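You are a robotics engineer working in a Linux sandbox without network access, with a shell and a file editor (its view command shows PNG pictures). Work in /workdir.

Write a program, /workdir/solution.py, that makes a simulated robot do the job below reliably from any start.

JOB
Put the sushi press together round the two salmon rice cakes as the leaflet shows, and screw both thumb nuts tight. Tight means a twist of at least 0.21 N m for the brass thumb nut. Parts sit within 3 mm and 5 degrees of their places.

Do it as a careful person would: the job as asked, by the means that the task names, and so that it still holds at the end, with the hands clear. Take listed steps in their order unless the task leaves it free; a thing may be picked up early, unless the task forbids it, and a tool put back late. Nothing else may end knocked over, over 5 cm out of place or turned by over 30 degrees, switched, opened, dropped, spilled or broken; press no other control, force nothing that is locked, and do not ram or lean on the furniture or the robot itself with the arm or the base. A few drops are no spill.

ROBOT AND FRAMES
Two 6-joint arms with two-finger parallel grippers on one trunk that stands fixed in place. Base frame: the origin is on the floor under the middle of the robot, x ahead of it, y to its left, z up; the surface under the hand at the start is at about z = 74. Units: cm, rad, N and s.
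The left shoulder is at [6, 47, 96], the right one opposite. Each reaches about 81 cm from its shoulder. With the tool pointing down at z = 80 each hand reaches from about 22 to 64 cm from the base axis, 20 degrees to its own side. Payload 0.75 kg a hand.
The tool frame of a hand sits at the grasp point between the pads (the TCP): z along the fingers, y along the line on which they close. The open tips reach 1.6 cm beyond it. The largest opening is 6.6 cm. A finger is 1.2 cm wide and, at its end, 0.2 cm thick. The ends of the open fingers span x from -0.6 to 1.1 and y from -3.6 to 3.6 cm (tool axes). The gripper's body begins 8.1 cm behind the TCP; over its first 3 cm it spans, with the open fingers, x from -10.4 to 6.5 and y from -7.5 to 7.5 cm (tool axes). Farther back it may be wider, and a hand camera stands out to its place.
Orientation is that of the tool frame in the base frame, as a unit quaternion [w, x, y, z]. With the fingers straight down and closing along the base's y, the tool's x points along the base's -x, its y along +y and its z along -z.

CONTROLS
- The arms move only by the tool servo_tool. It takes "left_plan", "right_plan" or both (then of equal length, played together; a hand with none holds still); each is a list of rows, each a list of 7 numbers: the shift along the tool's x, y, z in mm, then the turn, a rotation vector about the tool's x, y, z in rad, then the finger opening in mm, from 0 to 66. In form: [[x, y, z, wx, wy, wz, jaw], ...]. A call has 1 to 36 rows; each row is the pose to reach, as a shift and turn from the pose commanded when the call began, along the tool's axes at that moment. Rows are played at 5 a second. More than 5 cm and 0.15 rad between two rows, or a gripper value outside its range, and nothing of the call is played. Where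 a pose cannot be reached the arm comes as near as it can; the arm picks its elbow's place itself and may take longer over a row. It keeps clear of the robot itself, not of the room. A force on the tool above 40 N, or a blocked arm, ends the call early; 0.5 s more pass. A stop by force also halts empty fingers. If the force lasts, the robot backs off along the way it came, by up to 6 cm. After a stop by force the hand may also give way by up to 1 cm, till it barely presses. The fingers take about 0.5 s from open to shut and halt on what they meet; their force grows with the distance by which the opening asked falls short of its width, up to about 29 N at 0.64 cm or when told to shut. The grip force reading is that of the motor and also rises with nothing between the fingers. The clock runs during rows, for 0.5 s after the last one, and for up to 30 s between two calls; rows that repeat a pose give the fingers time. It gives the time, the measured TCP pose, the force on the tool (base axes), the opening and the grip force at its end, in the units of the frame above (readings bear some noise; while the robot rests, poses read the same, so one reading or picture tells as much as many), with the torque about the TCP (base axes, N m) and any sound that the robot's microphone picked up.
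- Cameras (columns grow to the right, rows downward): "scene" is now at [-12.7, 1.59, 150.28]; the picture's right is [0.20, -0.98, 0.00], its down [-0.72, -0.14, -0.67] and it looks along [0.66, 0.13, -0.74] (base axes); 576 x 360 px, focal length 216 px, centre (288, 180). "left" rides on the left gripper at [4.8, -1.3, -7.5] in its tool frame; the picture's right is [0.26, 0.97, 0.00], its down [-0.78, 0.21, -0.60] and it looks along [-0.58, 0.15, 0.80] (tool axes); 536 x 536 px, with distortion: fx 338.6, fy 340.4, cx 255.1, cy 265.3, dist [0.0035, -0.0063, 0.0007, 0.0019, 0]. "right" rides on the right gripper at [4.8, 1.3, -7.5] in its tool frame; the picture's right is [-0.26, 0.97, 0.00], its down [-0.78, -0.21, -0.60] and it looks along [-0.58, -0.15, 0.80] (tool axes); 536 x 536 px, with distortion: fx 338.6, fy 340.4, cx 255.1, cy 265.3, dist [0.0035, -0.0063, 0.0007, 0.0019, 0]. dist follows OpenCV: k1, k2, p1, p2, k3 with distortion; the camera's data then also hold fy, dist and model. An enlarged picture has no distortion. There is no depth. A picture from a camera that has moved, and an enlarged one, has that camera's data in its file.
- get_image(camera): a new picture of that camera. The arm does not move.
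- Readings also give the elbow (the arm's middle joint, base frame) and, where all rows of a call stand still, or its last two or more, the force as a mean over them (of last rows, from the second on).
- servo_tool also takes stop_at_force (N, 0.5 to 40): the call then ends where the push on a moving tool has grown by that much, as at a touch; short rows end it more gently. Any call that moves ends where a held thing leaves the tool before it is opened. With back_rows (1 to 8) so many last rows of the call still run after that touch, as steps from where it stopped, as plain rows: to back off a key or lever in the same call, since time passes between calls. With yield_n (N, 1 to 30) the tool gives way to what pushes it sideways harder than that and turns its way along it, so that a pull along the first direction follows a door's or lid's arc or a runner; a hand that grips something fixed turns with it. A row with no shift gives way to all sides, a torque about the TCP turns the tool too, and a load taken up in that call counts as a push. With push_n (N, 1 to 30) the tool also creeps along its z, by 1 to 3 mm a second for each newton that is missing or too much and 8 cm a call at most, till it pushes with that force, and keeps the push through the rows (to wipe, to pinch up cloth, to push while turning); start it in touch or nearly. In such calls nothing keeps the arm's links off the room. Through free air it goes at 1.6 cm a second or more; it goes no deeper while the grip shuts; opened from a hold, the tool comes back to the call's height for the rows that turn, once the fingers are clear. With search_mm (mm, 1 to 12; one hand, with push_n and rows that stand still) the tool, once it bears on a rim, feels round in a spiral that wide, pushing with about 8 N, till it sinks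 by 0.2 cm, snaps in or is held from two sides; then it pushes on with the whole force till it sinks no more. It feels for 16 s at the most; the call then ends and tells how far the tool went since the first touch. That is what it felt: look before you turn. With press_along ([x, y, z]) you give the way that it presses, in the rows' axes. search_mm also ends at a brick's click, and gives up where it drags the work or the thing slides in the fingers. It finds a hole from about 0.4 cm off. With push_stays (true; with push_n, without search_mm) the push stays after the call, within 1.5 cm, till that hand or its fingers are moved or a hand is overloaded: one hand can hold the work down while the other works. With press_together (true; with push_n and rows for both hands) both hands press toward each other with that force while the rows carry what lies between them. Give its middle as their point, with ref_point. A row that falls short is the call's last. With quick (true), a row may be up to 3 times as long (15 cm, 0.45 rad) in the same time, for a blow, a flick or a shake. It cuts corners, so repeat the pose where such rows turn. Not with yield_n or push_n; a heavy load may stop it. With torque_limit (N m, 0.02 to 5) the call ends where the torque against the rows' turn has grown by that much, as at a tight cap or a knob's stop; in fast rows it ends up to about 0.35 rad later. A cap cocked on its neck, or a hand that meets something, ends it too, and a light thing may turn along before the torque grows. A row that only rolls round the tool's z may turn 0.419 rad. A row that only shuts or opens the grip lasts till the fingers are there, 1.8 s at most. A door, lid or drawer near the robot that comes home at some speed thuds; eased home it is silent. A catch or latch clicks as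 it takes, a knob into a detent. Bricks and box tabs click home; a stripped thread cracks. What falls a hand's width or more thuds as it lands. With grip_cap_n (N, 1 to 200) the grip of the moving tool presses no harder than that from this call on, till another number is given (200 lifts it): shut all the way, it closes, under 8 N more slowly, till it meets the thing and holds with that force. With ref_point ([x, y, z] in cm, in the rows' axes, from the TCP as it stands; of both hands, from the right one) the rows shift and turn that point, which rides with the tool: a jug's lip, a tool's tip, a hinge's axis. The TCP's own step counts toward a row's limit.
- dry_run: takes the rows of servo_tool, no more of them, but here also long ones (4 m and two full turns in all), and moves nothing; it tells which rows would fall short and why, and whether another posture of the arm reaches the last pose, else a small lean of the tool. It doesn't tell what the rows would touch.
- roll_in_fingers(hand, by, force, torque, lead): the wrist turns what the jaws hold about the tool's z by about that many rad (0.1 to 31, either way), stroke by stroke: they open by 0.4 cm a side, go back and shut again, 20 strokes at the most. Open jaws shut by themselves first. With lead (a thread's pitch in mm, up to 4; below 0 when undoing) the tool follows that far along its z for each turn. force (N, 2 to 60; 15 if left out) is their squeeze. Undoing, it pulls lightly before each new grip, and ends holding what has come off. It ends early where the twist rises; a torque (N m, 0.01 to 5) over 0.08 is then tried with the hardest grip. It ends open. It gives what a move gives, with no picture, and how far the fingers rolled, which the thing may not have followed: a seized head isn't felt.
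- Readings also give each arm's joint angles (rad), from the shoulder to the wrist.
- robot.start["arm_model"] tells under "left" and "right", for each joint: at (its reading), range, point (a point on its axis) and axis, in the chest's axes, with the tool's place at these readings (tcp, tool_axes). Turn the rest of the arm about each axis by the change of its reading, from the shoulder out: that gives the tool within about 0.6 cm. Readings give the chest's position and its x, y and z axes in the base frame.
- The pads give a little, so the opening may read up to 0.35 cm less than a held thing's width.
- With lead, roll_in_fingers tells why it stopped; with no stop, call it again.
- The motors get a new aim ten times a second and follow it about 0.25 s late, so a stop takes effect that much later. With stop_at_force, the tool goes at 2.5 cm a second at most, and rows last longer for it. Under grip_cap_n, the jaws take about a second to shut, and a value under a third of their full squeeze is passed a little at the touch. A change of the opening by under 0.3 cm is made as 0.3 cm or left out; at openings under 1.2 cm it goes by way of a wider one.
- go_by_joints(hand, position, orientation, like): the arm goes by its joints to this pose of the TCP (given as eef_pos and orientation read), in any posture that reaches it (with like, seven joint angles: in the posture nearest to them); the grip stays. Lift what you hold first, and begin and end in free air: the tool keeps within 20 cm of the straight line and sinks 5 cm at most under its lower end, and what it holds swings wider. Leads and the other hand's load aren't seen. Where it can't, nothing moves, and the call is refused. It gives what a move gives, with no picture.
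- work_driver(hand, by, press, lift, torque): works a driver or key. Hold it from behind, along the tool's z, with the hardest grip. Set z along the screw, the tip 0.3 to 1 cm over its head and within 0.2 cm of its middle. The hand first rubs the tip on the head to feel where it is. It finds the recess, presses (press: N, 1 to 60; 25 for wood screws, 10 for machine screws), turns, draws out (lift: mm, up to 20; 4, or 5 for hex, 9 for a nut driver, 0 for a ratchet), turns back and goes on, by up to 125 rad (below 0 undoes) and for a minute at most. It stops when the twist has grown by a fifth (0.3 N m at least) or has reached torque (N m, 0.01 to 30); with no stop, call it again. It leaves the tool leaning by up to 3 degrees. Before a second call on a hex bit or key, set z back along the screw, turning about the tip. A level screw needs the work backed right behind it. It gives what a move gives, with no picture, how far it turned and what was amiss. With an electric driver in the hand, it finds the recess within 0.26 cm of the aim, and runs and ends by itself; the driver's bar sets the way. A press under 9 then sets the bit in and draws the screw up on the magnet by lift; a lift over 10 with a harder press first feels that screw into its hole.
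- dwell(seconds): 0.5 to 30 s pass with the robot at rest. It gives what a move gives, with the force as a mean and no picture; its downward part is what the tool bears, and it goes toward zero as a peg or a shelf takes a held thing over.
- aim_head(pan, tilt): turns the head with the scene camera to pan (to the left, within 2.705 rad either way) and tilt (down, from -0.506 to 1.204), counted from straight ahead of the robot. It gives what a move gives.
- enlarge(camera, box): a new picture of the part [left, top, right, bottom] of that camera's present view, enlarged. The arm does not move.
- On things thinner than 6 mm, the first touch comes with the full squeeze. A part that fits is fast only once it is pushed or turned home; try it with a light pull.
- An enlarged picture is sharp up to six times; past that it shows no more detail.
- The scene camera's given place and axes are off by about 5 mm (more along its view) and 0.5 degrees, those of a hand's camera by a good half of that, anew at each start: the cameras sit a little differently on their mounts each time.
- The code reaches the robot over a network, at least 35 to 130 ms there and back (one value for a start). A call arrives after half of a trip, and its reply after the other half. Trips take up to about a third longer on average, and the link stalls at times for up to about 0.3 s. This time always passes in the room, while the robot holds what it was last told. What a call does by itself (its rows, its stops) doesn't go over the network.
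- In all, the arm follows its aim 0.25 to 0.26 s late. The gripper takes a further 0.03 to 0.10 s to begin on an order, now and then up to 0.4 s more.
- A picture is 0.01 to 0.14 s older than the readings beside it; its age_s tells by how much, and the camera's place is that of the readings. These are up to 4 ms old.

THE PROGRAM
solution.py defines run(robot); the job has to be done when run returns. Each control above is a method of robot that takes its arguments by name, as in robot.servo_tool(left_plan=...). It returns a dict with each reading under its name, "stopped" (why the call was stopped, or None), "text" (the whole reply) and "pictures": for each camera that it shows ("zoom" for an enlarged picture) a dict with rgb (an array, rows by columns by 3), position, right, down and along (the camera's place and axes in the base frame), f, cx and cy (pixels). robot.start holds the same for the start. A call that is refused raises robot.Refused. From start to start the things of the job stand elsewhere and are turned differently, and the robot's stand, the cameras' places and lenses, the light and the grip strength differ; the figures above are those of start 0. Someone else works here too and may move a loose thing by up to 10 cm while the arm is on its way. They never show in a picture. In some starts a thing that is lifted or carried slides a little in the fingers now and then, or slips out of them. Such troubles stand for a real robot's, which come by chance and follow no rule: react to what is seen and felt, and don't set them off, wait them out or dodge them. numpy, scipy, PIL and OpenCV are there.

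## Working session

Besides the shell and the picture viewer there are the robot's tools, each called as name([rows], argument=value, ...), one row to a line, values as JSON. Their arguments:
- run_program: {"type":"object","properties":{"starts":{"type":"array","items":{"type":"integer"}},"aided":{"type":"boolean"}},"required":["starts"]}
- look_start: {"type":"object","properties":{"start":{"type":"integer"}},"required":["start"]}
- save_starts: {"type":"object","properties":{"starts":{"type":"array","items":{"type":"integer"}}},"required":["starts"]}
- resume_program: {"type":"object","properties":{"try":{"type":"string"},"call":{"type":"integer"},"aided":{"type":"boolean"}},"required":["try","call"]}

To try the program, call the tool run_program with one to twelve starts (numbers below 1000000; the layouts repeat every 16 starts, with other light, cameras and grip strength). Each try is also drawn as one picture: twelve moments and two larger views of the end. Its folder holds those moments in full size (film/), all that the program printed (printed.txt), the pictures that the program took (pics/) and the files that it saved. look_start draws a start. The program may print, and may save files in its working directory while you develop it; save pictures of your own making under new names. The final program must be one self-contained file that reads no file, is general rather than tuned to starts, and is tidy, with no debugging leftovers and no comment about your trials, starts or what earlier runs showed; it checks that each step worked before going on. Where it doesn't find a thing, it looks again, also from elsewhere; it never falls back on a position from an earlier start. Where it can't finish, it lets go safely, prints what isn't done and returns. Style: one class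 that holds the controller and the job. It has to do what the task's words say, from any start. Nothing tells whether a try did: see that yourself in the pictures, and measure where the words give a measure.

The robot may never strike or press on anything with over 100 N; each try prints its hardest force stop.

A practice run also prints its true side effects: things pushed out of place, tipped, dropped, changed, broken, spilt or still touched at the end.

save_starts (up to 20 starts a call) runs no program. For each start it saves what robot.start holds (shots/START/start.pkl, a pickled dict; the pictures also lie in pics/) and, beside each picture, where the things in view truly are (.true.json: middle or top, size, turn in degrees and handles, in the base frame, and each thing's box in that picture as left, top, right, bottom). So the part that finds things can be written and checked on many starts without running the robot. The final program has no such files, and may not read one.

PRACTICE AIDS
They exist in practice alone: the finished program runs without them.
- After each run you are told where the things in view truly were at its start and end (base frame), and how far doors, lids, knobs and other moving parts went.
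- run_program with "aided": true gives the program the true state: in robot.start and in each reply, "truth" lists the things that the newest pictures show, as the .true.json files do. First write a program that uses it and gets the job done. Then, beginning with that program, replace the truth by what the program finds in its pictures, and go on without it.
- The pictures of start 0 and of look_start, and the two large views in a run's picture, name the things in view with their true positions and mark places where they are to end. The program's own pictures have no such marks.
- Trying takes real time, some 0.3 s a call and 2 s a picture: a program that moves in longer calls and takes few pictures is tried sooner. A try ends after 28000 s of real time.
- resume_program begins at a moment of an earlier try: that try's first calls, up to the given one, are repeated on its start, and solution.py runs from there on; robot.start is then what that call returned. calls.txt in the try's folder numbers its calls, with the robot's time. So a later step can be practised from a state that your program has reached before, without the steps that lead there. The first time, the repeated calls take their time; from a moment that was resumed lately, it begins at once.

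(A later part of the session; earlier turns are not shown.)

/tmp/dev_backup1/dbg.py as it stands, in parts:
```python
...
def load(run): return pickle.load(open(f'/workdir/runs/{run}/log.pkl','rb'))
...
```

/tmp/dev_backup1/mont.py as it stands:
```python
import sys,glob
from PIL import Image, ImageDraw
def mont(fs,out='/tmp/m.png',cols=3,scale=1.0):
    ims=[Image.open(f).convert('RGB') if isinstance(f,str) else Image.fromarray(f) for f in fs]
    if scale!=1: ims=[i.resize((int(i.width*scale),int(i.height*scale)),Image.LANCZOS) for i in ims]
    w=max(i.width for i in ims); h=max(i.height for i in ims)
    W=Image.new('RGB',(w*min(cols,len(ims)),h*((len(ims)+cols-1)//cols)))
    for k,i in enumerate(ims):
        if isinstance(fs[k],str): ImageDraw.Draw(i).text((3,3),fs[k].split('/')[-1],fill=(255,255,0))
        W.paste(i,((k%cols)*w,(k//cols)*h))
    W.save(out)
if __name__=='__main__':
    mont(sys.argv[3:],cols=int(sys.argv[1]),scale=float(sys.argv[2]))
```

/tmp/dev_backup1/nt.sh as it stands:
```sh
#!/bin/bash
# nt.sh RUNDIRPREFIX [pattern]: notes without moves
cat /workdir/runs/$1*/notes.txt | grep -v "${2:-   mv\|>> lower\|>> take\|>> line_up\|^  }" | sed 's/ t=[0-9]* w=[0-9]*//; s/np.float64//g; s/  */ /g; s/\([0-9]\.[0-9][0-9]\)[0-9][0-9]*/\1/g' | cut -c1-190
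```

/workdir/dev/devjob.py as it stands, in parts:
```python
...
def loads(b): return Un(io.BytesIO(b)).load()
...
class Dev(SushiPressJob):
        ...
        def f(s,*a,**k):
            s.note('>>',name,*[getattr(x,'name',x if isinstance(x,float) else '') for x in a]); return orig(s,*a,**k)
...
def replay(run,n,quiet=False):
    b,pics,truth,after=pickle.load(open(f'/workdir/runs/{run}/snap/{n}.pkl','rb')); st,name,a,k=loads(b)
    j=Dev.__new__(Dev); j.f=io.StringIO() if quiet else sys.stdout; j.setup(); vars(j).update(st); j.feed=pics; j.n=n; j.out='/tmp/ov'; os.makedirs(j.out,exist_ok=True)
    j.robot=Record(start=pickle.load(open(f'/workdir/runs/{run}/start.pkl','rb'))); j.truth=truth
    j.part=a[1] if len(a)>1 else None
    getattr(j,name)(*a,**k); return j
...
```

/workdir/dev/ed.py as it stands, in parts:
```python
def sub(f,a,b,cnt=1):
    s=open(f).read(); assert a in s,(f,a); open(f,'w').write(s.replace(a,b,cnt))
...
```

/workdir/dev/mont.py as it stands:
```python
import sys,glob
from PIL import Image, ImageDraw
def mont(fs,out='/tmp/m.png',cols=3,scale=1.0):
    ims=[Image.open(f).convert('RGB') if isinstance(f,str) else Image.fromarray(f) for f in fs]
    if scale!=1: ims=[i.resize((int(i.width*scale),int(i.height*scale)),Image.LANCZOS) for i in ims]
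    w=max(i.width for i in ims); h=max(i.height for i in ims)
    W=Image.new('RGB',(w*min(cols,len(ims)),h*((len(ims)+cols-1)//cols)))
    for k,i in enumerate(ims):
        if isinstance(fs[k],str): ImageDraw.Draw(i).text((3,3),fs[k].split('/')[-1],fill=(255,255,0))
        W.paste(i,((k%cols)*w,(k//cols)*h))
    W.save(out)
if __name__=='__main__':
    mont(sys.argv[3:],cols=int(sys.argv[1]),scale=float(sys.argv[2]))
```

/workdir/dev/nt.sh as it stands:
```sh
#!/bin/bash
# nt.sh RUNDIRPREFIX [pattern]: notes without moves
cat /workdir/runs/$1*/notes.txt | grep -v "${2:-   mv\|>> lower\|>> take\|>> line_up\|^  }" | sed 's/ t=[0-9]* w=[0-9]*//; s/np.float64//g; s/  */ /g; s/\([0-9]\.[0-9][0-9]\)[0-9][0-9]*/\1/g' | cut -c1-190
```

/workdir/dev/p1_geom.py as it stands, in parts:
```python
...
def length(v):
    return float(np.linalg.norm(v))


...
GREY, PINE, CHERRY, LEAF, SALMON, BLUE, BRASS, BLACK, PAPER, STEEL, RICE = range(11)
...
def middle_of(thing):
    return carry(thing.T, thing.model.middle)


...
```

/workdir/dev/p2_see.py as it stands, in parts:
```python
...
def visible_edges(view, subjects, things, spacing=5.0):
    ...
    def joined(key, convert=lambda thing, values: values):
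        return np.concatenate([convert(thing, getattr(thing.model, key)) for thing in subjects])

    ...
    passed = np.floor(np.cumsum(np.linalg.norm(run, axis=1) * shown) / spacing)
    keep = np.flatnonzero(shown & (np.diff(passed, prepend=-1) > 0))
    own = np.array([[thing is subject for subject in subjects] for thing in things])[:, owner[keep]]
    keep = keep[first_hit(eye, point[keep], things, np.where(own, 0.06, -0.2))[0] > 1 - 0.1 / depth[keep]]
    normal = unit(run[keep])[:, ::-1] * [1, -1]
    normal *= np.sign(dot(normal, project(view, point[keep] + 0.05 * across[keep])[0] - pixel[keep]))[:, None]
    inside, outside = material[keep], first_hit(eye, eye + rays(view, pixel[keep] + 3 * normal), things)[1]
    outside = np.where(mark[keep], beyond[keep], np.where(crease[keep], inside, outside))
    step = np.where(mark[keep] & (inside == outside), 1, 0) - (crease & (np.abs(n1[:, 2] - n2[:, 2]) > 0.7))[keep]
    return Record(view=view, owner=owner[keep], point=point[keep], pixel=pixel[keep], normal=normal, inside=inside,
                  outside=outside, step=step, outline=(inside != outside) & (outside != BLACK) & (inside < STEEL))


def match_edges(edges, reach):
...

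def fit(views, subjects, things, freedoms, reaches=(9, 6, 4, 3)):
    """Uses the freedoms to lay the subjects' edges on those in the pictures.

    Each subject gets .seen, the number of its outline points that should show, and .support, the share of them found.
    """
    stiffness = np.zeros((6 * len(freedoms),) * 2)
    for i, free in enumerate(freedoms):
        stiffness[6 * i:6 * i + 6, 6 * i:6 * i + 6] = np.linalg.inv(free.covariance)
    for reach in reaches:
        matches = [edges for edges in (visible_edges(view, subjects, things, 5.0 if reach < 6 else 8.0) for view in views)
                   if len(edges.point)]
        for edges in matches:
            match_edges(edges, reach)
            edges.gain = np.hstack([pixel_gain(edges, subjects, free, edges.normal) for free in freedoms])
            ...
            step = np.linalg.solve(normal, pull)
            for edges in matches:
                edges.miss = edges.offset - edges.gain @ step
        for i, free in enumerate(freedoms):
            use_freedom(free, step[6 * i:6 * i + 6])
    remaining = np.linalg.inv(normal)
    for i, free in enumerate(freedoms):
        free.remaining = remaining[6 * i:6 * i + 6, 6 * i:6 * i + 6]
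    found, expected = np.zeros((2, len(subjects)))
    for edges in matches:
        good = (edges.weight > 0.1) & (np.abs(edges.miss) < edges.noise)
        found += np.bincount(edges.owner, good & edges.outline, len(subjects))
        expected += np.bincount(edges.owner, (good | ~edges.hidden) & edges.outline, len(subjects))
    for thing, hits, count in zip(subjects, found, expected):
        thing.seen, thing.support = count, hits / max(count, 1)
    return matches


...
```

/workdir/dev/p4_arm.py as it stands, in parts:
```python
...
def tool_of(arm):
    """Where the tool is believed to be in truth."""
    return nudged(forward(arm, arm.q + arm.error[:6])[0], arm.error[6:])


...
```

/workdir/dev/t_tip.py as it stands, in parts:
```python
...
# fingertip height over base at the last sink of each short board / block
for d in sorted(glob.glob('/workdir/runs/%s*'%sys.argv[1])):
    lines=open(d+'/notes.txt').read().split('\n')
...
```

```bash
cd /workdir/dev; ./nt.sh 027_start6 | awk -F'[][]' '$2>=555 && $2<=760' | grep -v "^\[[0-9]*\] scan\|>> free" | cut -c1-170 | head -70; echo; ./nt.sh 027_start8 | awk -F'[][]' '$2>=215 && $2<=262' | cut -c1-170; tail -22 ../runs/027_start8/notes.txt | cut -c1-200
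```

```text
[561] way bar ('left', (0.00), (1.52e-32))
[561] >> fit_part bar
[563] look l hand [ 0.06 0.02 -0.04] [ 0. -0.1 0.1] 
[565] look l hand [ 0.02 0.08 -0.02] [-0. 0. 0.] 
[571] grip left 2.92
[572] grip left 2.92
[579] look l hand [0.04 0.02 0.18] [-0.5 0.8 0.1] part [0.02 0. 0.05] [ 0.3 -0.5 -0.1] 0.62 407 obs [ 0.04 -0.16 0.04] [0.2 0.1 0. ] ba0.6
[584] look l hand [ 0.01 -0.02 -0.02] [-0. 0.1 0. ] part [ 0. -0. 0.02] [ 0.1 -0. -0. ] 0.63 405 obs [ 0.01 -0.03 -0.02] [-0.1 0. -0. ] ba0.6
[592] look l hand [ 0. -0.01 -0.02] [-0. 0. 0.] part [-0. -0.01 -0. ] [-3.1 -0.8 0.2] 0.61 365 obs [-0.01 0.01 -0. ] [-0. 0. 0.] ba0.6
[592] sink 2.95 left -0.17 off 0.97 [0. 0.]
[598] look l hand [0.01 0. 0.02] [-0. 0. -0.] part [ 0. -0.01 0. ] [-0.1 -0. 0. ] 0.61 394 obs [ 0.01 0.01 -0.01] [ 0. -0. 0.] ba0.6
[605] look l hand [-0.01 -0.01 -0.01] [0. 0. 0.] part [ 0. 0. -0.01] [-2.1 -0.6 0.2] 0.61 369 obs [ 0. -0.01 0.01] [-0.1 -0. 0. ] ba0.6
[605] sink 2.95 left 0.03 off 0.50 [0. 0.]
[611] look l hand [0.01 0.01 0.01] [ 0. -0. -0.] part [ 0. -0.01 0. ] [-0.3 -0.1 0. ] 0.61 384 obs [ 0.01 0. -0.01] [ 0. -0. 0.] ba0.6
[618] look l hand [-0.03 0. -0.04] [-0.1 0.1 0. ] part [ 0. -0. -0.03] [-2.6 -0.4 0. ] 0.6 376 obs [ 0.01 -0.02 0. ] [-0.1 -0. -0.1] ba0.6
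[618] sink 2.95 left 0.00 off 0.68 [0. 0.]
[622] look l hand [0.05 0.03 0.03] [ 0. -0.1 -0. ] part [0. 0. 0.04] [-0.2 -0.1 0. ] 0.61 398 obs [ 0. 0. -0.02] [ 0. 0. -0.] ba0.6
[630] look l hand [-0.01 -0.01 -0. ] [ 0. 0. -0.] part [ 0. -0.01 -0. ] [-1.9 -0.3 -0. ] 0.61 378 obs [-0.01 0. 0. ] [-0. 0. 0.] ba0.6
[630] sink 2.95 left 0.04 off 0.51 [0. 0.]
[635] look l hand [-0.02 0.02 0.02] [0. 0.1 0. ] part [-0. 0. 0.01] [-0.2 -0. 0. ] 0.61 402 obs [ 0. 0. -0.] [0. 0. 0.] ba0.6
[642] look l hand [ 0.01 -0.01 -0.02] [ 0. -0. 0.1] part [ 0. -0.01 -0.01] [-1.9 -0.5 0.1] 0.62 386 obs [-0. 0. 0.01] [-0. 0. -0.] ba0.6
[642] sink 2.95 left 0.03 off 0.53 [0. 0.]
[646] look l hand [0.02 0.01 0.01] [-0. -0. -0.1] part [ 0. -0.01 0. ] [-0.1 0.1 -0. ] 0.62 398 obs [ 0. -0. 0.] [ 0. -0. -0.] ba0.6
[653] look l hand [-0.02 0.01 -0.09] [ 0.1 -0. 0. ] part [ 0. -0. -0.02] [-3.3 -0.8 0. ] 0.63 365 obs [-0.02 0. 0. ] [0. 0.1 0. ] ba0.6
[653] sink 2.95 left -0.06 off 0.88 [0. 0.]
[658] look l hand [ 0.03 -0.01 0.09] [-0.1 0. 0. ] part [-0. -0. 0.03] [-0.2 0.1 -0. ] 0.63 379 obs [ 0.01 0. -0. ] [ 0.1 -0.1 -0. ] ba0.6
[666] look l hand [-0.04 0.01 -0.03] [0. 0. 0.] part [ 0. -0.01 -0.01] [-2.6 -0.6 0.1] 0.61 357 obs [-0. 0. 0.01] [-0. -0. -0.] ba0.6
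[666] sink 2.95 left -0.06 off 0.72 [0.01 0. ]
[667] TROUBLE the bar does not go in
[673] grip left 2.92
[676] look l hand [ 0.02 -0.06 0.01] [-0. 0. 0.] part [-0.01 0. 0.04] [ 0.2 0.1 -0. ] 0.89 127 
[697] way bar ('left', (0.05), (0.04))
[697] >> fit_part bar
[699] look l hand [ 0.05 -0.03 -0.02] [-0. -0.1 -0.1] 
[701] look l hand [-0.05 -0.02 -0.01] [ 0. -0.1 0. ] 
[707] grip left 2.92
[708] grip left 2.92
[714] look l hand [0.01 0.09 0.1 ] [ 0.2 -0.1 -0.1] part [ 0.02 -0.04 0.02] [0.1 0.2 0. ] 1.0 400 obs [0.05 0.01 0.03] [-0.1 0. -0.1] 
[718] look l hand [-0.02 -0.02 -0.02] [-0. 0. 0.] part [ 0. -0.01 -0.01] [-0. -0. 0.] 1.0 400 obs [-0.02 0.02 -0. ] [-0. 0.1 0. ] 
[726] look l hand [-0.03 -0.03 -0.01] [ 0. -0. -0.] part [-0. -0.01 0.02] [-2.7 -1.1 -0.2] 1.0 365 obs [-0.01 0.01 0.01] [-0. 0. 0.1] 
[726] sink 2.95 left -0.10 off 0.80 [0. 0.]
[731] look l hand [0.04 0.01 0.02] [-0. 0. 0.1] part [0. 0.01 0. ] [-0.3 -0.2 0. ] 1.0 404 obs [0.01 0.01 0. ] [-0. -0. 0.] 
[738] look l hand [-0.03 0. -0.01] [ 0. -0. -0.] part [-0.01 0.02 -0. ] [-0. -0.1 0. ] 1.0 355 obs [ 0. -0.01 0. ] [-0. 0. -0.] 
[738] sink 2.95 left -0.07 off 0.12 [0. 0.]
[752] look l hand [-0.04 -0.03 -0.02] [-0. -0. -0.1] part [ 0. -0. -0.01] [ 0.2 -0.1 -0. ] 0.98 334 obs [-0. 0.03 0.01] [0. 0. 0.] 
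[752] sink 0.0 left 0.06 off 0.08 [0.]

[215] look r hand [ 0.03 -0.05 0.02] [-0. -0. -0.1] part [-0.06 0.06 -0.03] [-0.6 0.1 -0.2] 0.91 134 obs [-0. 0. 0.01] [ 0. -0.1 0.1] 
[215] seated [-0.06 0.05 -0.03 -0.56 0.12 -0.19] 0.91
[223] scan 15 []
[223] way cake ('right', (9.12), (1.73))
[223] >> fit_part cake
[225] look r hand [-0.25 -0.07 0.21] [0.5 0.1 0.2] 
[227] look r hand [ 0.08 0.01 -0.13] [ 0. -0.1 -0. ] 
[231] grip right 4.1
[232] grip right 4.1
[238] look r hand [ 0.2 0.13 -0.01] [-0.3 -0.3 -0.1] part [-0.14 -0.03 -0.47] [ 0.5 -5.3 0. ] 0.99 101 obs [0. 0.03 0.01] [ 0. -0.1 0.1] 
[238] TROUBLE the right hand cannot reach
[238] >> free_hand left
[243] >> free_hand right
[244] grip right 4.1
[247] look r hand [0.02 0.01 0. ] [ 0. -0. -0.] part [ 0.01 0.03 -0.03] [ 0.1 0.3 -0.1] 0.98 54 
    ~~~~~~~~~~~~~^^^^^^^^^^^^^^^^^^^^
  File "/workdir/dev/p6_job.py", line 297, in approach
    self.look(arm, thing, MOVED)
    ~~~~~~~~~^^^^^^^^^^^^^^^^^^^
  File "/workdir/dev/devjob.py", line 68, in look
    r=s.snapped('look',(arm,part,*a),k); s.overlay('look')
  File "/workdir/dev/devjob.py", line 64, in snapped
    try: return getattr(SushiPressJob,name)(s,*a,**k)
                ~~~~~~~~~~~~~~~~~~~~~~~~~~~^^^^^^^^^^
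  File "/workdir/dev/p6_job.py", line 256, in look
    align_coarsely([view], standing, everything, free)
    ~~~~~~~~~~~~~~^^^^^^^^^^^^^^^^^^^^^^^^^^^^^^^^^^^^
  File "/workdir/dev/p2_see.py", line 246, in align_coarsely
    edges = visible_edges(view, subjects, things, 9.0)
  File "/workdir/dev/p2_see.py", line 138, in visible_edges
    point = joined("point", lambda thing, values: carry(thing.T, values))
  File "/workdir/dev/p2_see.py", line 134, in joined
    return np.concatenate([convert(thing, getattr(thing.model, key)) for thing in subjects])
           ~~~~~~~~~~~~~~^^^^^^^^^^^^^^^^^^^^^^^^^^^^^^^^^^^^^^^^^^^^^^^^^^^^^^^^^^^^^^^^^^^
ValueError: need at least one array to concatenate

[640 t=850 w=552] end
```

```bash
cd /workdir/dev; python3 mont.py 1 0.8 ../runs/027_start6/ov/0565_look.jpg ../runs/027_start6/ov/0584_look.jpg ../runs/027_start6/ov/0592_look.jpg ../runs/027_start6/ov/0726_look.jpg; ./nt.sh 027_start8 | awk -F'[][]' '$2>=590' | cut -c1-170 | head -30;  ./nt.sh 027_start8 | grep "way\|relay\|>> slide\|>> put\|TROU"
```

```text
[591] scan 15 ca0.00 []
[591] way block ('right', (3.65), (1.23))
[591] >> fit_part block
[593] look r hand [-0.04 -0.15 -0.02] [-0.1 -0.1 0.1] 
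[595] look r hand [ 0.02 -0.03 -0.05] [ 0.1 -0.1 -0. ] nu0.4
[599] grip right 2.45
[600] grip right 2.45
[606] look r hand [-0.03 0.21 0.14] [-0.1 0.1 -0.1] part [-0.01 0.04 0.06] [-0.8 0.4 0.4] 0.99 200 obs [0.07 0.12 0.02] [-0.1 -0.1 -0.2] ca0.5 nu0.4
[610] look r hand [-0.02 0.03 -0. ] [-0. 0. 0.] part [-0. -0. -0.01] [ 0.1 -0.1 0. ] 1.0 182 obs [-0.02 0.01 0. ] [-0.1 -0. 0. ] nu0.4
[618] look r hand [-0.02 0.02 -0.02] [-0.1 -0. -0.1] part [ 0. 0.01 -0.01] [-0.1 -0. 0.2] 1.0 66 obs [-0.04 -0.01 -0.04] [-0. 0.1 -0. ] nu0.4
[618] sink 0.3 left -0.00 off 0.12 [0. 0.03]
[627] look r hand [-0. -0.03 0.02] [ 0.1 -0.1 -0. ] part [ 0.09 -0. 0.07] [-0.7 0.4 0.3] 1.0 119 obs [-0.01 0. -0.02] [ 0. -0. 0.1] nu0.4
[627] seated [ 0.08 -0.02 0.07 -0.69 0.41 0.34] 1.0
[635] scan 15 ca0.00 ca0.00 []
[635] way bar ('left', (2.00), (0.44))
[635] >> fit_part bar
[637] look l hand [-0. 0.07 0.07] [0.1 0. 0. ] 
[639] look l hand [0. 0. 0.] [-0. 0. -0.] ba0.0
[640] EXC Traceback (most recent call last):
[640] end
[10] >> put_down 
[44] >> slide_base 
[73] way long board ('left', (1.11), (0.19))
[120] way long board ('left', (2.49), (0.79))
[165] way cake ('right', (2.45), (1.29))
[223] way cake ('right', (9.12), (1.73))
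[238] TROUBLE the right hand cannot reach
[268] way cake ('left', (2.71), (0.19))
[325] way short board ('left', (5.09), (0.44))
[380] way short board ('left', (1.96), (0.19))
[435] way short board None
[435] relay ('left', (5.29), array([32., 8., 74.]))
[435] >> put_down 
[469] way short board ('right', (3.23), (0.79))
[547] way block ('right', (1.43), (0.79))
[591] way block ('right', (3.65), (1.23))
[635] way bar ('left', (2.00), (0.44))
```

View /tmp/m.png

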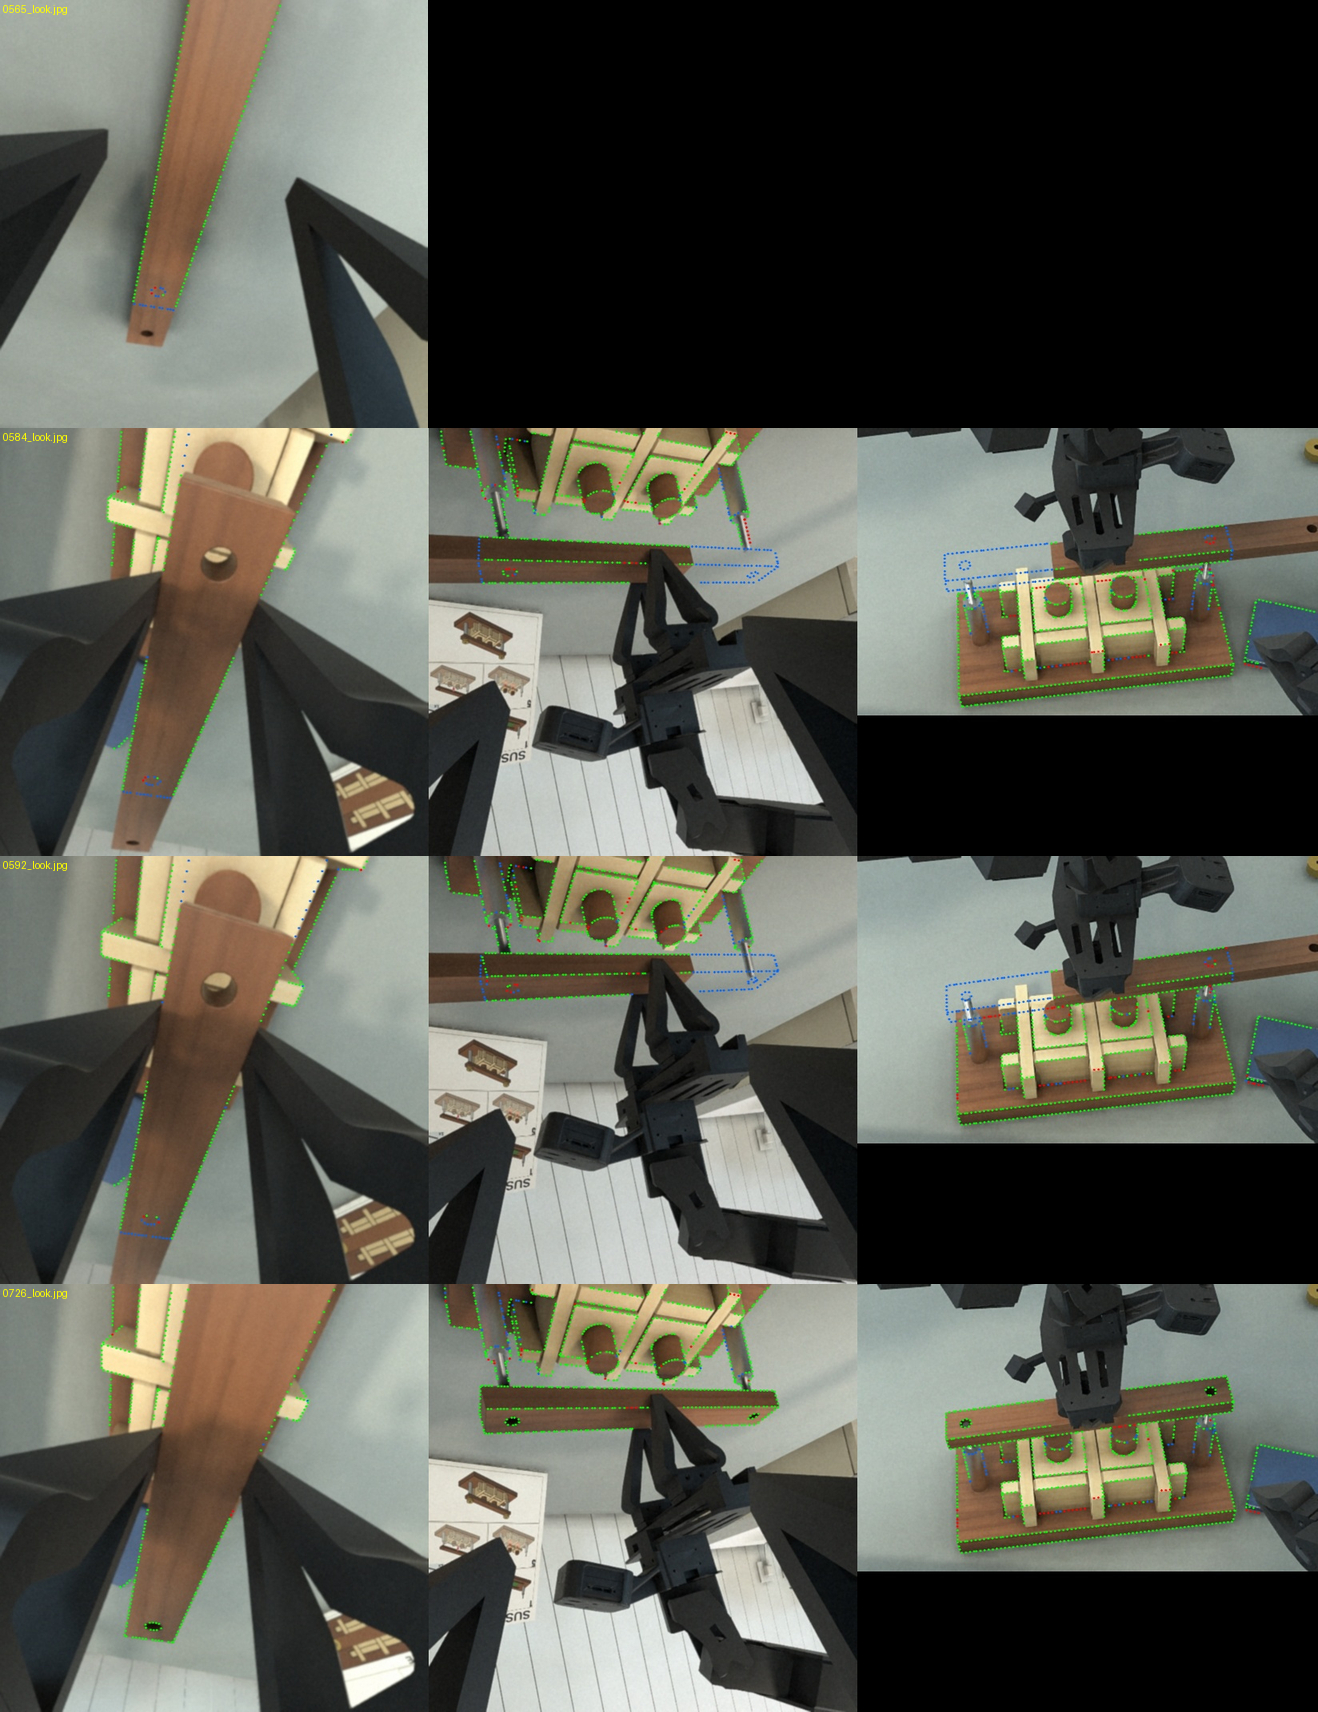

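```bash
cd /workdir/dev; grep -n "" ../runs/027_start9/notes.txt | awk -F'[][ ]' '$2>=505 && $2<=560' | cut -c1-200 | head -60; python3 mont.py 3 0.8 ../runs/027_start6/ov/0563_look.jpg ../runs/027_start8/ov/0637_look.jpg ../runs/027_start8/ov/0639_look.jpg
```

```text
432:[505 t=642 w=430]    mv r 4 want [-0.01  0.03  2.22] err [-0.08 -0.12 -0.28] [-0.2  0.2 -0. ] F [ 1.  0. -3.]
433:[509 t=643 w=433] look r hand [ 0.02  0.01 -0.03] [ 0.   0.1 -0. ] part [-0.04 -0.04  0.07] [-0.4  0.1  0.1] 1.0 112 obs [-0.01 -0.01  0.02] [ 0.  -0.1  0. ] ca0.7
434:[509 t=643 w=433] seated [-0.05 -0.05  0.07 -0.36  0.07  0.07] 1.0
435:[510 t=650 w=435]    mv l 30 want [-14.94  38.7    1.76] err [0.07 0.04 0.14] [-0.2 -0.4 -0.1] F [5. 0. 2.]
436:[512 t=658 w=438]    mv r 32 want [ -5.43 -51.11  14.78] err [-0.24  0.03  0.26] [-0.3 -0.4 -0. ] F [ 3. -1.  1.]
437:[517 t=659 w=440] scan 15 ca0.00 []
438:[517 t=659 w=440] way block ('right', np.float64(0.46004346034459104), np.float64(0.4444444444444447))
439:[517 t=659 w=440] >> fit_part  block
440:[517 t=659 w=440] >> take right block 
441:[518 t=666 w=442]    mv r 26 want [ 25.25  31.73 -16.33] err [-0.02  0.03 -0.19] [-0.3  0.2  0.3] F [0. 0. 1.]
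442:[519 t=666 w=443] look r hand [ 0.1  -0.05 -0.04] [-0.2 -0.  -0. ] 
443:[520 t=667 w=443]    mv r 4 want [ 1.75  2.31 -4.1 ] err [-0.21 -0.05  0.07] [-0.   0.4 -0. ] F [-4. -2.  1.]
444:[521 t=667 w=444] look r hand [ 0.04  0.03 -0.02] [-0.1  0.  -0. ] 
445:[523 t=671 w=445]    mv r 6 want [ 0.69  0.8  -3.44] err [-0.17 -0.06  0.06] [-0.4  0.1 -0.2] F [-4. -3.  2.]
446:[523 t=671 w=445] >> lower right 
447:[524 t=672 w=445]    mv r 1 want [ 0.27  0.18 -0.3 ] err [ 0.01  0.24 -0.07] [0.3 0.1 0.5] F [-5. -3.  1.]
448:[525 t=672 w=446]    mv r 1 want [-0.01 -0.24 -0.17] err [ 0.03 -0.06  0.04] [-0.1  0.2  0. ] F [2. 1. 0.]
449:[526 t=674 w=447] grip right 2.44
450:[527 t=676 w=447] grip right 2.44
451:[528 t=677 w=448]    mv r 3 want [0.  0.  1.5] err [-0.1  -0.17 -0.34] [-0.3  0.5  0.1] F [ 0.  1. -3.]
452:[529 t=678 w=449] TEXT servo_tool right joints allow a turn about the tool's z of: [3.316, -2.618] | stopped in row 6 (right hand): the held thing left the tool; the commanded pose is now the meas
453:[529 t=678 w=449] TROUBLE stopped in row 6 (right hand): the held thing left the tool; the commanded pose is now the measured one
454:[529 t=678 w=449] >> free_hand left
455:[530 t=680 w=450] >> free_hand right
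456:[531 t=682 w=450] grip right 0.0
457:[533 t=685 w=451]    mv r 5 want [-0.7  -0.9   3.83] err [0.23 0.08 0.85] [ 0.6 -0.7 -0.1] F [ 0. -0. -3.]
458:[534 t=690 w=453]    mv r 23 want [-26.76 -34.08   7.39] err [-0.02 -0.14  0.24] [ 0.8 -1.4 -0.2] F [ 3. -1.  2.]
459:[539 t=691 w=455] scan 15 ca0.00 [('block', [0.93, 0.6])]
460:[539 t=691 w=455] way block ('right', np.float64(0.4533939025175224), np.float64(0.4444444444444447))
461:[539 t=691 w=455] >> fit_part  block
462:[539 t=691 w=455] >> take right block 
463:[540 t=698 w=457]    mv r 26 want [ 22.21  33.07 -16.35] err [-0.34  0.21  0.08] [-0.   0.1  0.4] F [1. 0. 1.]
464:[541 t=698 w=457] look r hand [ 0.03 -0.06  0.01] [-0.1 -0.1  0. ] 
465:[542 t=700 w=458]    mv r 4 want [ 2.85  1.3  -4.42] err [-0.04 -0.21 -0.24] [-0.2  0.5 -0.2] F [-4. -3.  1.]
466:[543 t=700 w=459] look r hand [ 0.05 -0.02 -0.05] [ 0.  -0.   0.1] 
467:[545 t=703 w=460]    mv r 5 want [ 0.76  0.74 -3.08] err [-0.04 -0.06 -0.07] [-0.2  0.1  0. ] F [-4. -2.  1.]
468:[545 t=703 w=460] >> lower right 
469:[546 t=704 w=460]    mv r 1 want [ 0.17  0.13 -0.3 ] err [-0.1  -0.07  0.01] [-0.2  0.1  0. ] F [-3. -3.  2.]
470:[547 t=704 w=461]    mv r 1 want [ 0.1   0.07 -0.12] err [0.16 0.07 0.08] [ 0.1 -0.1  0.1] F [-5. -2.  1.]
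471:[548 t=705 w=461]    mv r 1 want [-0.16 -0.07 -0.08] err [-0.16 -0.13 -0.26] [-0.1 -0.   0. ] F [ 6.  4. -3.]
472:[549 t=706 w=461]    mv r 1 want [0.16 0.13 0.16] err [-0.11 -0.1  -0.05] [-0.  -0.1  0.1] F [-4. -2.  1.]
473:[550 t=708 w=462] grip right 2.46
474:[551 t=709 w=462] grip right 2.46
475:[552 t=710 w=463]    mv r 3 want [0.  0.  1.5] err [-0.08 -0.05 -0.15] [-0.1  0.1 -0. ] F [ 3.  2. -3.]
476:[553 t=716 w=465]    mv r 27 want [-19.97  21.94   7.66] err [-0.18 -0.05  0.01] [-0.3 -0.   0.2] F [1. 0. 2.]
477:[554 t=722 w=469]    mv l 27 want [ 13.67 -35.4    2.03] err [-0.08  0.15 -0.38] [ 0.3  0.2 -0.1] F [-5.  3. -1.]
478:[557 t=722 w=471] look r hand [-0.15  0.06  0.16] [ 0.5  0.2 -0.1] part [ 0.03  0.08 -0.03] [-1.  -0.   0.2] 0.99 166 obs [ 0.01 -0.01  0.05] [ 0.1 -0.1  0. ] ca0.7
479:[557 t=722 w=471] >> line_up right block 1.69
480:[558 t=724 w=472]    mv r 2 want [ 0.33 -0.07 -1.54] err [ 0.   -0.11  0.04] [ 0.   0.1 -0.3] F [0. 1. 2.]
481:[559 t=725 w=472]    mv r 1 want [-0.    0.11 -0.04] err [-0.04 -0.19 -0.27] [-0.3  0.2  0. ] F [-2. -5.  0.]
482:[560 t=726 w=473]    mv r 1 want [0.04 0.19 0.  ] err [-0.02  0.1   0.03] [ 0.2 -0.  -0.1] F [-2. -2.  1.]
```

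View /tmp/m.png

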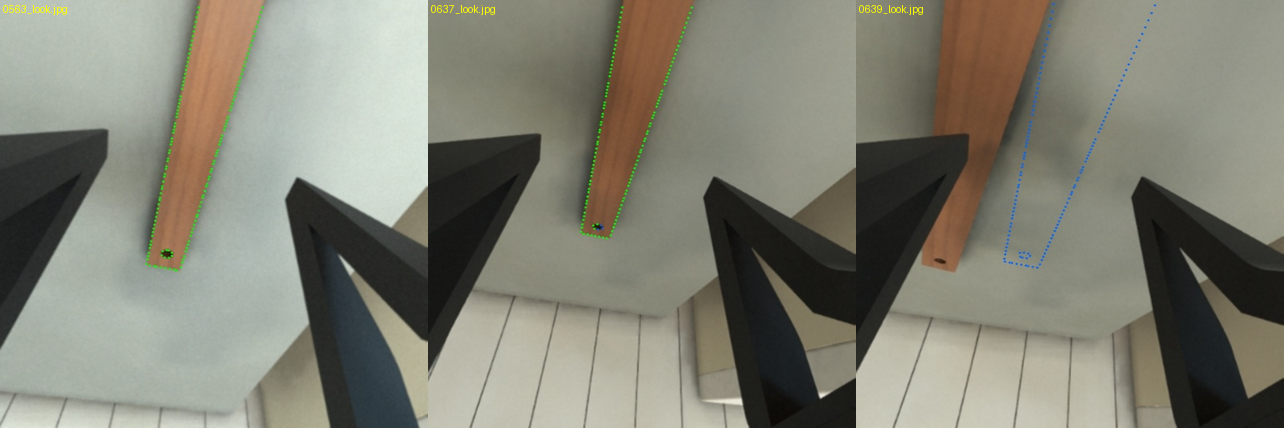

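```bash
cd /workdir/dev; cat ed.py; cp -r /workdir/dev /tmp/dev_027; python3 - <<'EOF'
from ed import *
sub('p2_see.py','''    step = np.where(mark[keep] & (inside == outside), 1, 0) - (crease & (np.abs(n1[:, 2] - n2[:, 2]) > 0.7))[keep]
    return Record(view=view, owner=owner[keep], point=point[keep], pixel=pixel[keep], normal=normal, inside=inside,
                  outside=outside, step=step, outline=(inside != outside) & (outside != BLACK) & (inside < STEEL))
''','''    step = np.where(mark[keep] & (inside == outside), 1, 0) - (crease & (np.abs(n1[:, 2] - n2[:, 2]) > 0.7))[keep]
    return Record(view=view, owner=owner[keep], point=point[keep], pixel=pixel[keep], normal=normal, inside=inside,
                  outside=outside, step=step, outline=(inside != outside) & (outside != BLACK) & (inside < STEEL),
                  crosswise=np.abs(joined("tangent")[ahead][keep, 0]) < 0.5)
''')
sub('p2_see.py','''    found, expected = np.zeros((2, len(subjects)))
    for edges in matches:
        good = (edges.weight > 0.1) & (np.abs(edges.miss) < edges.noise)
        found += np.bincount(edges.owner, good & edges.outline, len(subjects))
        expected += np.bincount(edges.owner, (good | ~edges.hidden) & edges.outline, len(subjects))
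    for thing, hits, count in zip(subjects, found, expected):
        thing.seen, thing.support = count, hits / max(count, 1)
    return matches
''','''    rate_support(subjects, matches)
    return matches
''')
sub('p2_see.py','''def fit(views, subjects, things, freedoms, reaches=(9, 6, 4, 3)):
    """Uses the freedoms to lay the subjects' edges on those in the pictures.

    Each subject gets .seen, the number of its outline points that should show, and .support, the share of them found.
    """
''','''def rate_support(subjects, matches):
    """Gives each subject .seen, the number of its outline points that should show, and .support, the share found.

    The crosswise edges are also counted alone, since the long ones still match when a thing has shifted lengthwise.
    """
    counts = np.zeros((4, len(subjects)))
    for edges in matches:
        good = (edges.weight > 0.1) & (np.abs(edges.miss) < edges.noise)
        for row, (among_them, chosen) in zip(counts, product((True, edges.crosswise), (good, good | ~edges.hidden))):
            row += np.bincount(edges.owner, edges.outline & among_them & chosen, len(subjects))
    for thing, (found, expected, found_across, expected_across) in zip(subjects, counts.T):
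        thing.seen, thing.support = expected, min(found / max(expected, 1), (found_across + 2) / (expected_across + 2) + 0.25)
        thing.counts = (found, expected, found_across, expected_across)  # DEV


def fit(views, subjects, things, freedoms, reaches=(9, 6, 4, 3)):
    """Uses the freedoms to lay the subjects' edges on those in the pictures."""
''')
EOF
cat > t_sup.py <<'EOF'
import sys,glob,os
from devjob import *
rows=[]
for d in sorted(glob.glob('/workdir/runs/%s*'%sys.argv[1])):
    run=d.split('/')[-1]
    ns=sorted(int(f[:-4]) for f in os.listdir(d+'/snap'))
    for n in ns:
        b=pickle.load(open(f'{d}/snap/{n}.pkl','rb'))[0]; st,name,a,k=loads(b)
        if name=='look' and k.get('helpers') and n%5: continue
        try: j=replay(run,n,True)
        except BaseException as e: print(run,n,'EXC',repr(e)[:60]); continue
        for t in j.last_fit[1] and j.things:
            if hasattr(t,'counts'):
                near=min(length(middle_of(t)-tool_of(x)[:3,3]) for x in j.arms)
                rows.append((run,n,name,bool(k.get('helpers')),t.name,t.seat is not None,near,t.support,*t.counts))
pickle.dump(rows,open('/tmp/sup_%s.pkl'%sys.argv[1],'wb'))
EOF
export OMP_NUM_THREADS=1; (time timeout 550 python3 t_sup.py '027_start[568]') 2>&1 | tail -5 & (timeout 550 python3 t_sup.py '027_start[379]') 2>&1 | tail -5; wait
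```

```text
def sub(f,a,b,cnt=1):
    s=open(f).read(); assert a in s,(f,a); open(f,'w').write(s.replace(a,b,cnt))
def between(f,a,b,new):
    s=open(f).read(); i=s.index(a); j=s.index(b,i) if b else len(s); open(f,'w').write(s[:i]+new+s[j:])
027_start8 640 EXC ValueError('need at least one array to concatenate')

real	1m14.423s
user	1m12.995s
sys	0m0.664s
```

```bash
cd /workdir/dev; python3 - <<'EOF'
import pickle,glob,numpy as np
rows=sum((pickle.load(open(f,'rb')) for f in glob.glob('/tmp/sup_*.pkl')),[])
print(len(rows))
# cases in which crosswise lowers the support a lot
from collections import Counter
print('lowered:')
for r in rows:
    run,n,kind,h,name,seat,near,sup,f,e,fa,ea=r
    old=f/max(e,1)
    if old-sup>0.1 and sup<0.75 and name!='leaflet' and (kind=='scan' or near<14): print(run,n,kind,h,name,seat,round(near),round(old,2),round(sup,2),f,e,fa,ea)
print('riders in scans:')
for name in ['long board','cake','short board','block','bar','nut']:
    x=[(round(r[7],2),int(r[9]),r[0][-1],r[1]) for r in rows if r[2]=='scan' and r[5] and r[4]==name and r[9]>5]
    print(name,len(x),sorted(x)[:16],'median',np.median([a[0] for a in x]),np.median([a[1] for a in x]))
print('loose in scans')
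for name in ['base','long board','cake','short board','block','bar','nut','platter','leaflet']:
    x=[(round(r[7],2),int(r[9]),r[0][-1],r[1]) for r in rows if r[2]=='scan' and not r[5] and r[4]==name]
    print(name,len(x),sorted(x)[:4],'median',np.median([a[0] for a in x]),np.median([a[1] for a in x]))
EOF
```

```text
4422
lowered:
027_start6 565 look False bar False 5 0.92 0.4 135.0 146.0 0.0 11.0
027_start6 605 look True bar False 1 0.61 0.28 226.0 369.0 0.0 56.0
027_start6 630 look True bar False 1 0.61 0.3 230.0 378.0 1.0 58.0
027_start6 635 look True bar False 1 0.61 0.3 246.0 402.0 1.0 57.0
027_start3 685 look True long board True 8 0.86 0.52 56.0 65.0 1.0 9.0
027_start3 1023 look False short board True 9 0.86 0.54 32.0 37.0 0.0 5.0
027_start7 338 scan False cake True 58 0.56 0.4 25.0 45.0 1.0 18.0
027_start7 365 look True cake True 12 0.44 0.32 25.0 57.0 0.0 26.0
027_start7 455 look True cake True 12 0.62 0.47 28.0 45.0 2.0 16.0
riders in scans:
long board 144 [(np.float64(0.9), 48, '3', 1066), (np.float64(0.9), 146, '8', 223), (np.float64(0.9), 151, '8', 268), (np.float64(0.91), 147, '8', 165), (np.float64(0.91), 148, '8', 325), (np.float64(0.92), 127, '8', 380), (np.float64(0.95), 162, '6', 285), (np.float64(0.96), 104, '8', 469), (np.float64(0.96), 106, '8', 435), (np.float64(0.96), 141, '7', 552), (np.float64(0.96), 143, '3', 559), (np.float64(0.96), 153, '8', 325), (np.float64(0.97), 114, '7', 826), (np.float64(0.97), 143, '8', 268), (np.float64(0.97), 144, '3', 345), (np.float64(0.97), 147, '8', 223)] median 0.99 118.0
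cake 71 [(np.float64(0.02), 45, '7', 826), (np.float64(0.09), 44, '7', 1027), (np.float64(0.16), 67, '7', 826), (np.float64(0.21), 67, '7', 1027), (np.float64(0.25), 67, '7', 552), (np.float64(0.35), 45, '7', 634), (np.float64(0.4), 45, '7', 338), (np.float64(0.4), 70, '3', 345), (np.float64(0.44), 68, '3', 559), (np.float64(0.45), 44, '7', 634), (np.float64(0.54), 46, '7', 552), (np.float64(0.57), 61, '9', 473), (np.float64(0.59), 46, '3', 922), (np.float64(0.6), 68, '3', 761), (np.float64(0.71), 49, '3', 922), (np.float64(0.76), 45, '5', 464)] median 0.95 50.0
short board 165 [(np.float64(0.9), 30, '3', 1543), (np.float64(0.91), 22, '8', 547), (np.float64(0.93), 44, '7', 634), (np.float64(0.94), 32, '3', 1418), (np.float64(0.94), 33, '6', 510), (np.float64(0.94), 36, '6', 461), (np.float64(0.94), 47, '7', 1027), (np.float64(0.95), 21, '8', 591), (np.float64(0.95), 21, '8', 635), (np.float64(0.96), 47, '3', 345), (np.float64(0.96), 47, '7', 552), (np.float64(0.96), 48, '7', 826), (np.float64(0.97), 30, '3', 922), (np.float64(0.97), 32, '3', 1127), (np.float64(0.97), 32, '5', 843), (np.float64(0.97), 32, '5', 875)] median 1.0 28.0
block 75 [(np.float64(0.95), 20, '9', 678), (np.float64(1.0), 12, '9', 646), (np.float64(1.0), 14, '5', 693), (np.float64(1.0), 15, '6', 1056), (np.float64(1.0), 16, '5', 843), (np.float64(1.0), 16, '5', 875), (np.float64(1.0), 16, '9', 860), (np.float64(1.0), 17, '3', 1543), (np.float64(1.0), 17, '5', 612), (np.float64(1.0), 17, '5', 647), (np.float64(1.0), 17, '6', 1213), (np.float64(1.0), 18, '3', 1339), (np.float64(1.0), 18, '3', 1372), (np.float64(1.0), 18, '3', 1418), (np.float64(1.0), 18, '3', 1418), (np.float64(1.0), 18, '3', 1543)] median 1.0 21.0
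bar 28 [(np.float64(0.91), 230, '6', 976), (np.float64(0.92), 207, '5', 1049), (np.float64(0.92), 207, '9', 942), (np.float64(0.92), 213, '6', 1213), (np.float64(0.92), 219, '6', 1056), (np.float64(0.93), 204, '3', 1543), (np.float64(0.93), 207, '5', 922), (np.float64(0.93), 221, '5', 843), (np.float64(0.93), 221, '5', 875), (np.float64(0.93), 225, '9', 893), (np.float64(0.93), 227, '6', 847), (np.float64(0.93), 227, '6', 1011), (np.float64(0.93), 236, '3', 1127), (np.float64(0.93), 242, '6', 800), (np.float64(0.94), 200, '9', 1092), (np.float64(0.94), 204, '3', 1418)] median 0.935 221.0
nut 28 [(np.float64(0.78), 55, '9', 1092), (np.float64(0.81), 52, '9', 860), (np.float64(0.85), 47, '6', 1213), (np.float64(0.85), 52, '9', 893), (np.float64(0.85), 54, '3', 1372), (np.float64(0.86), 42, '6', 1056), (np.float64(0.86), 43, '6', 1011), (np.float64(0.87), 53, '3', 1339), (np.float64(0.88), 43, '6', 976), (np.float64(0.89), 44, '3', 1543), (np.float64(0.89), 47, '3', 1418), (np.float64(0.89), 55, '3', 1205), (np.float64(0.9), 48, '5', 843), (np.float64(0.9), 49, '5', 875), (np.float64(0.9), 50, '5', 1049), (np.float64(0.91), 43, '5', 693)] median 0.9 47.5
loose in scans
base 107 [(np.float64(0.93), 288, '6', 285), (np.float64(0.95), 260, '6', 510), (np.float64(0.95), 275, '7', 338), (np.float64(0.96), 257, '6', 561)] median 0.99 270.0
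long board 42 [(np.float64(0.94), 175, '8', 10), (np.float64(0.95), 170, '7', 45), (np.float64(0.95), 175, '7', 10), (np.float64(0.95), 188, '6', 74)] median 0.97 176.5
cake 67 [(np.float64(0.84), 77, '6', 10), (np.float64(0.86), 77, '8', 44), (np.float64(0.87), 79, '8', 120), (np.float64(0.88), 75, '6', 45)] median 0.96 74.0
short board 156 [(np.float64(0.82), 84, '9', 296), (np.float64(0.84), 75, '5', 339), (np.float64(0.84), 77, '5', 121), (np.float64(0.84), 81, '5', 75)] median 0.945 89.0
block 139 [(np.float64(0.85), 97, '3', 345), (np.float64(0.85), 101, '9', 74), (np.float64(0.86), 99, '3', 44), (np.float64(0.86), 100, '3', 968)] median 0.94 98.0
bar 79 [(np.float64(0.99), 114, '3', 44), (np.float64(0.99), 114, '3', 75), (np.float64(0.99), 114, '3', 168), (np.float64(0.99), 114, '3', 225)] median 1.0 116.0
nut 186 [(np.float64(0.94), 31, '7', 826), (np.float64(0.94), 31, '9', 588), (np.float64(0.94), 33, '3', 225), (np.float64(0.94), 33, '9', 74)] median 1.0 34.0
platter 107 [(np.float64(0.99), 111, '3', 168), (np.float64(0.99), 112, '9', 163), (np.float64(0.99), 114, '9', 10), (np.float64(0.99), 129, '5', 223)] median 1.0 162.0
leaflet 88 [(np.float64(0.86), 300, '7', 229), (np.float64(0.86), 303, '7', 10), (np.float64(0.87), 277, '6', 10), (np.float64(0.87), 284, '6', 120)] median 0.89 268.0
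```

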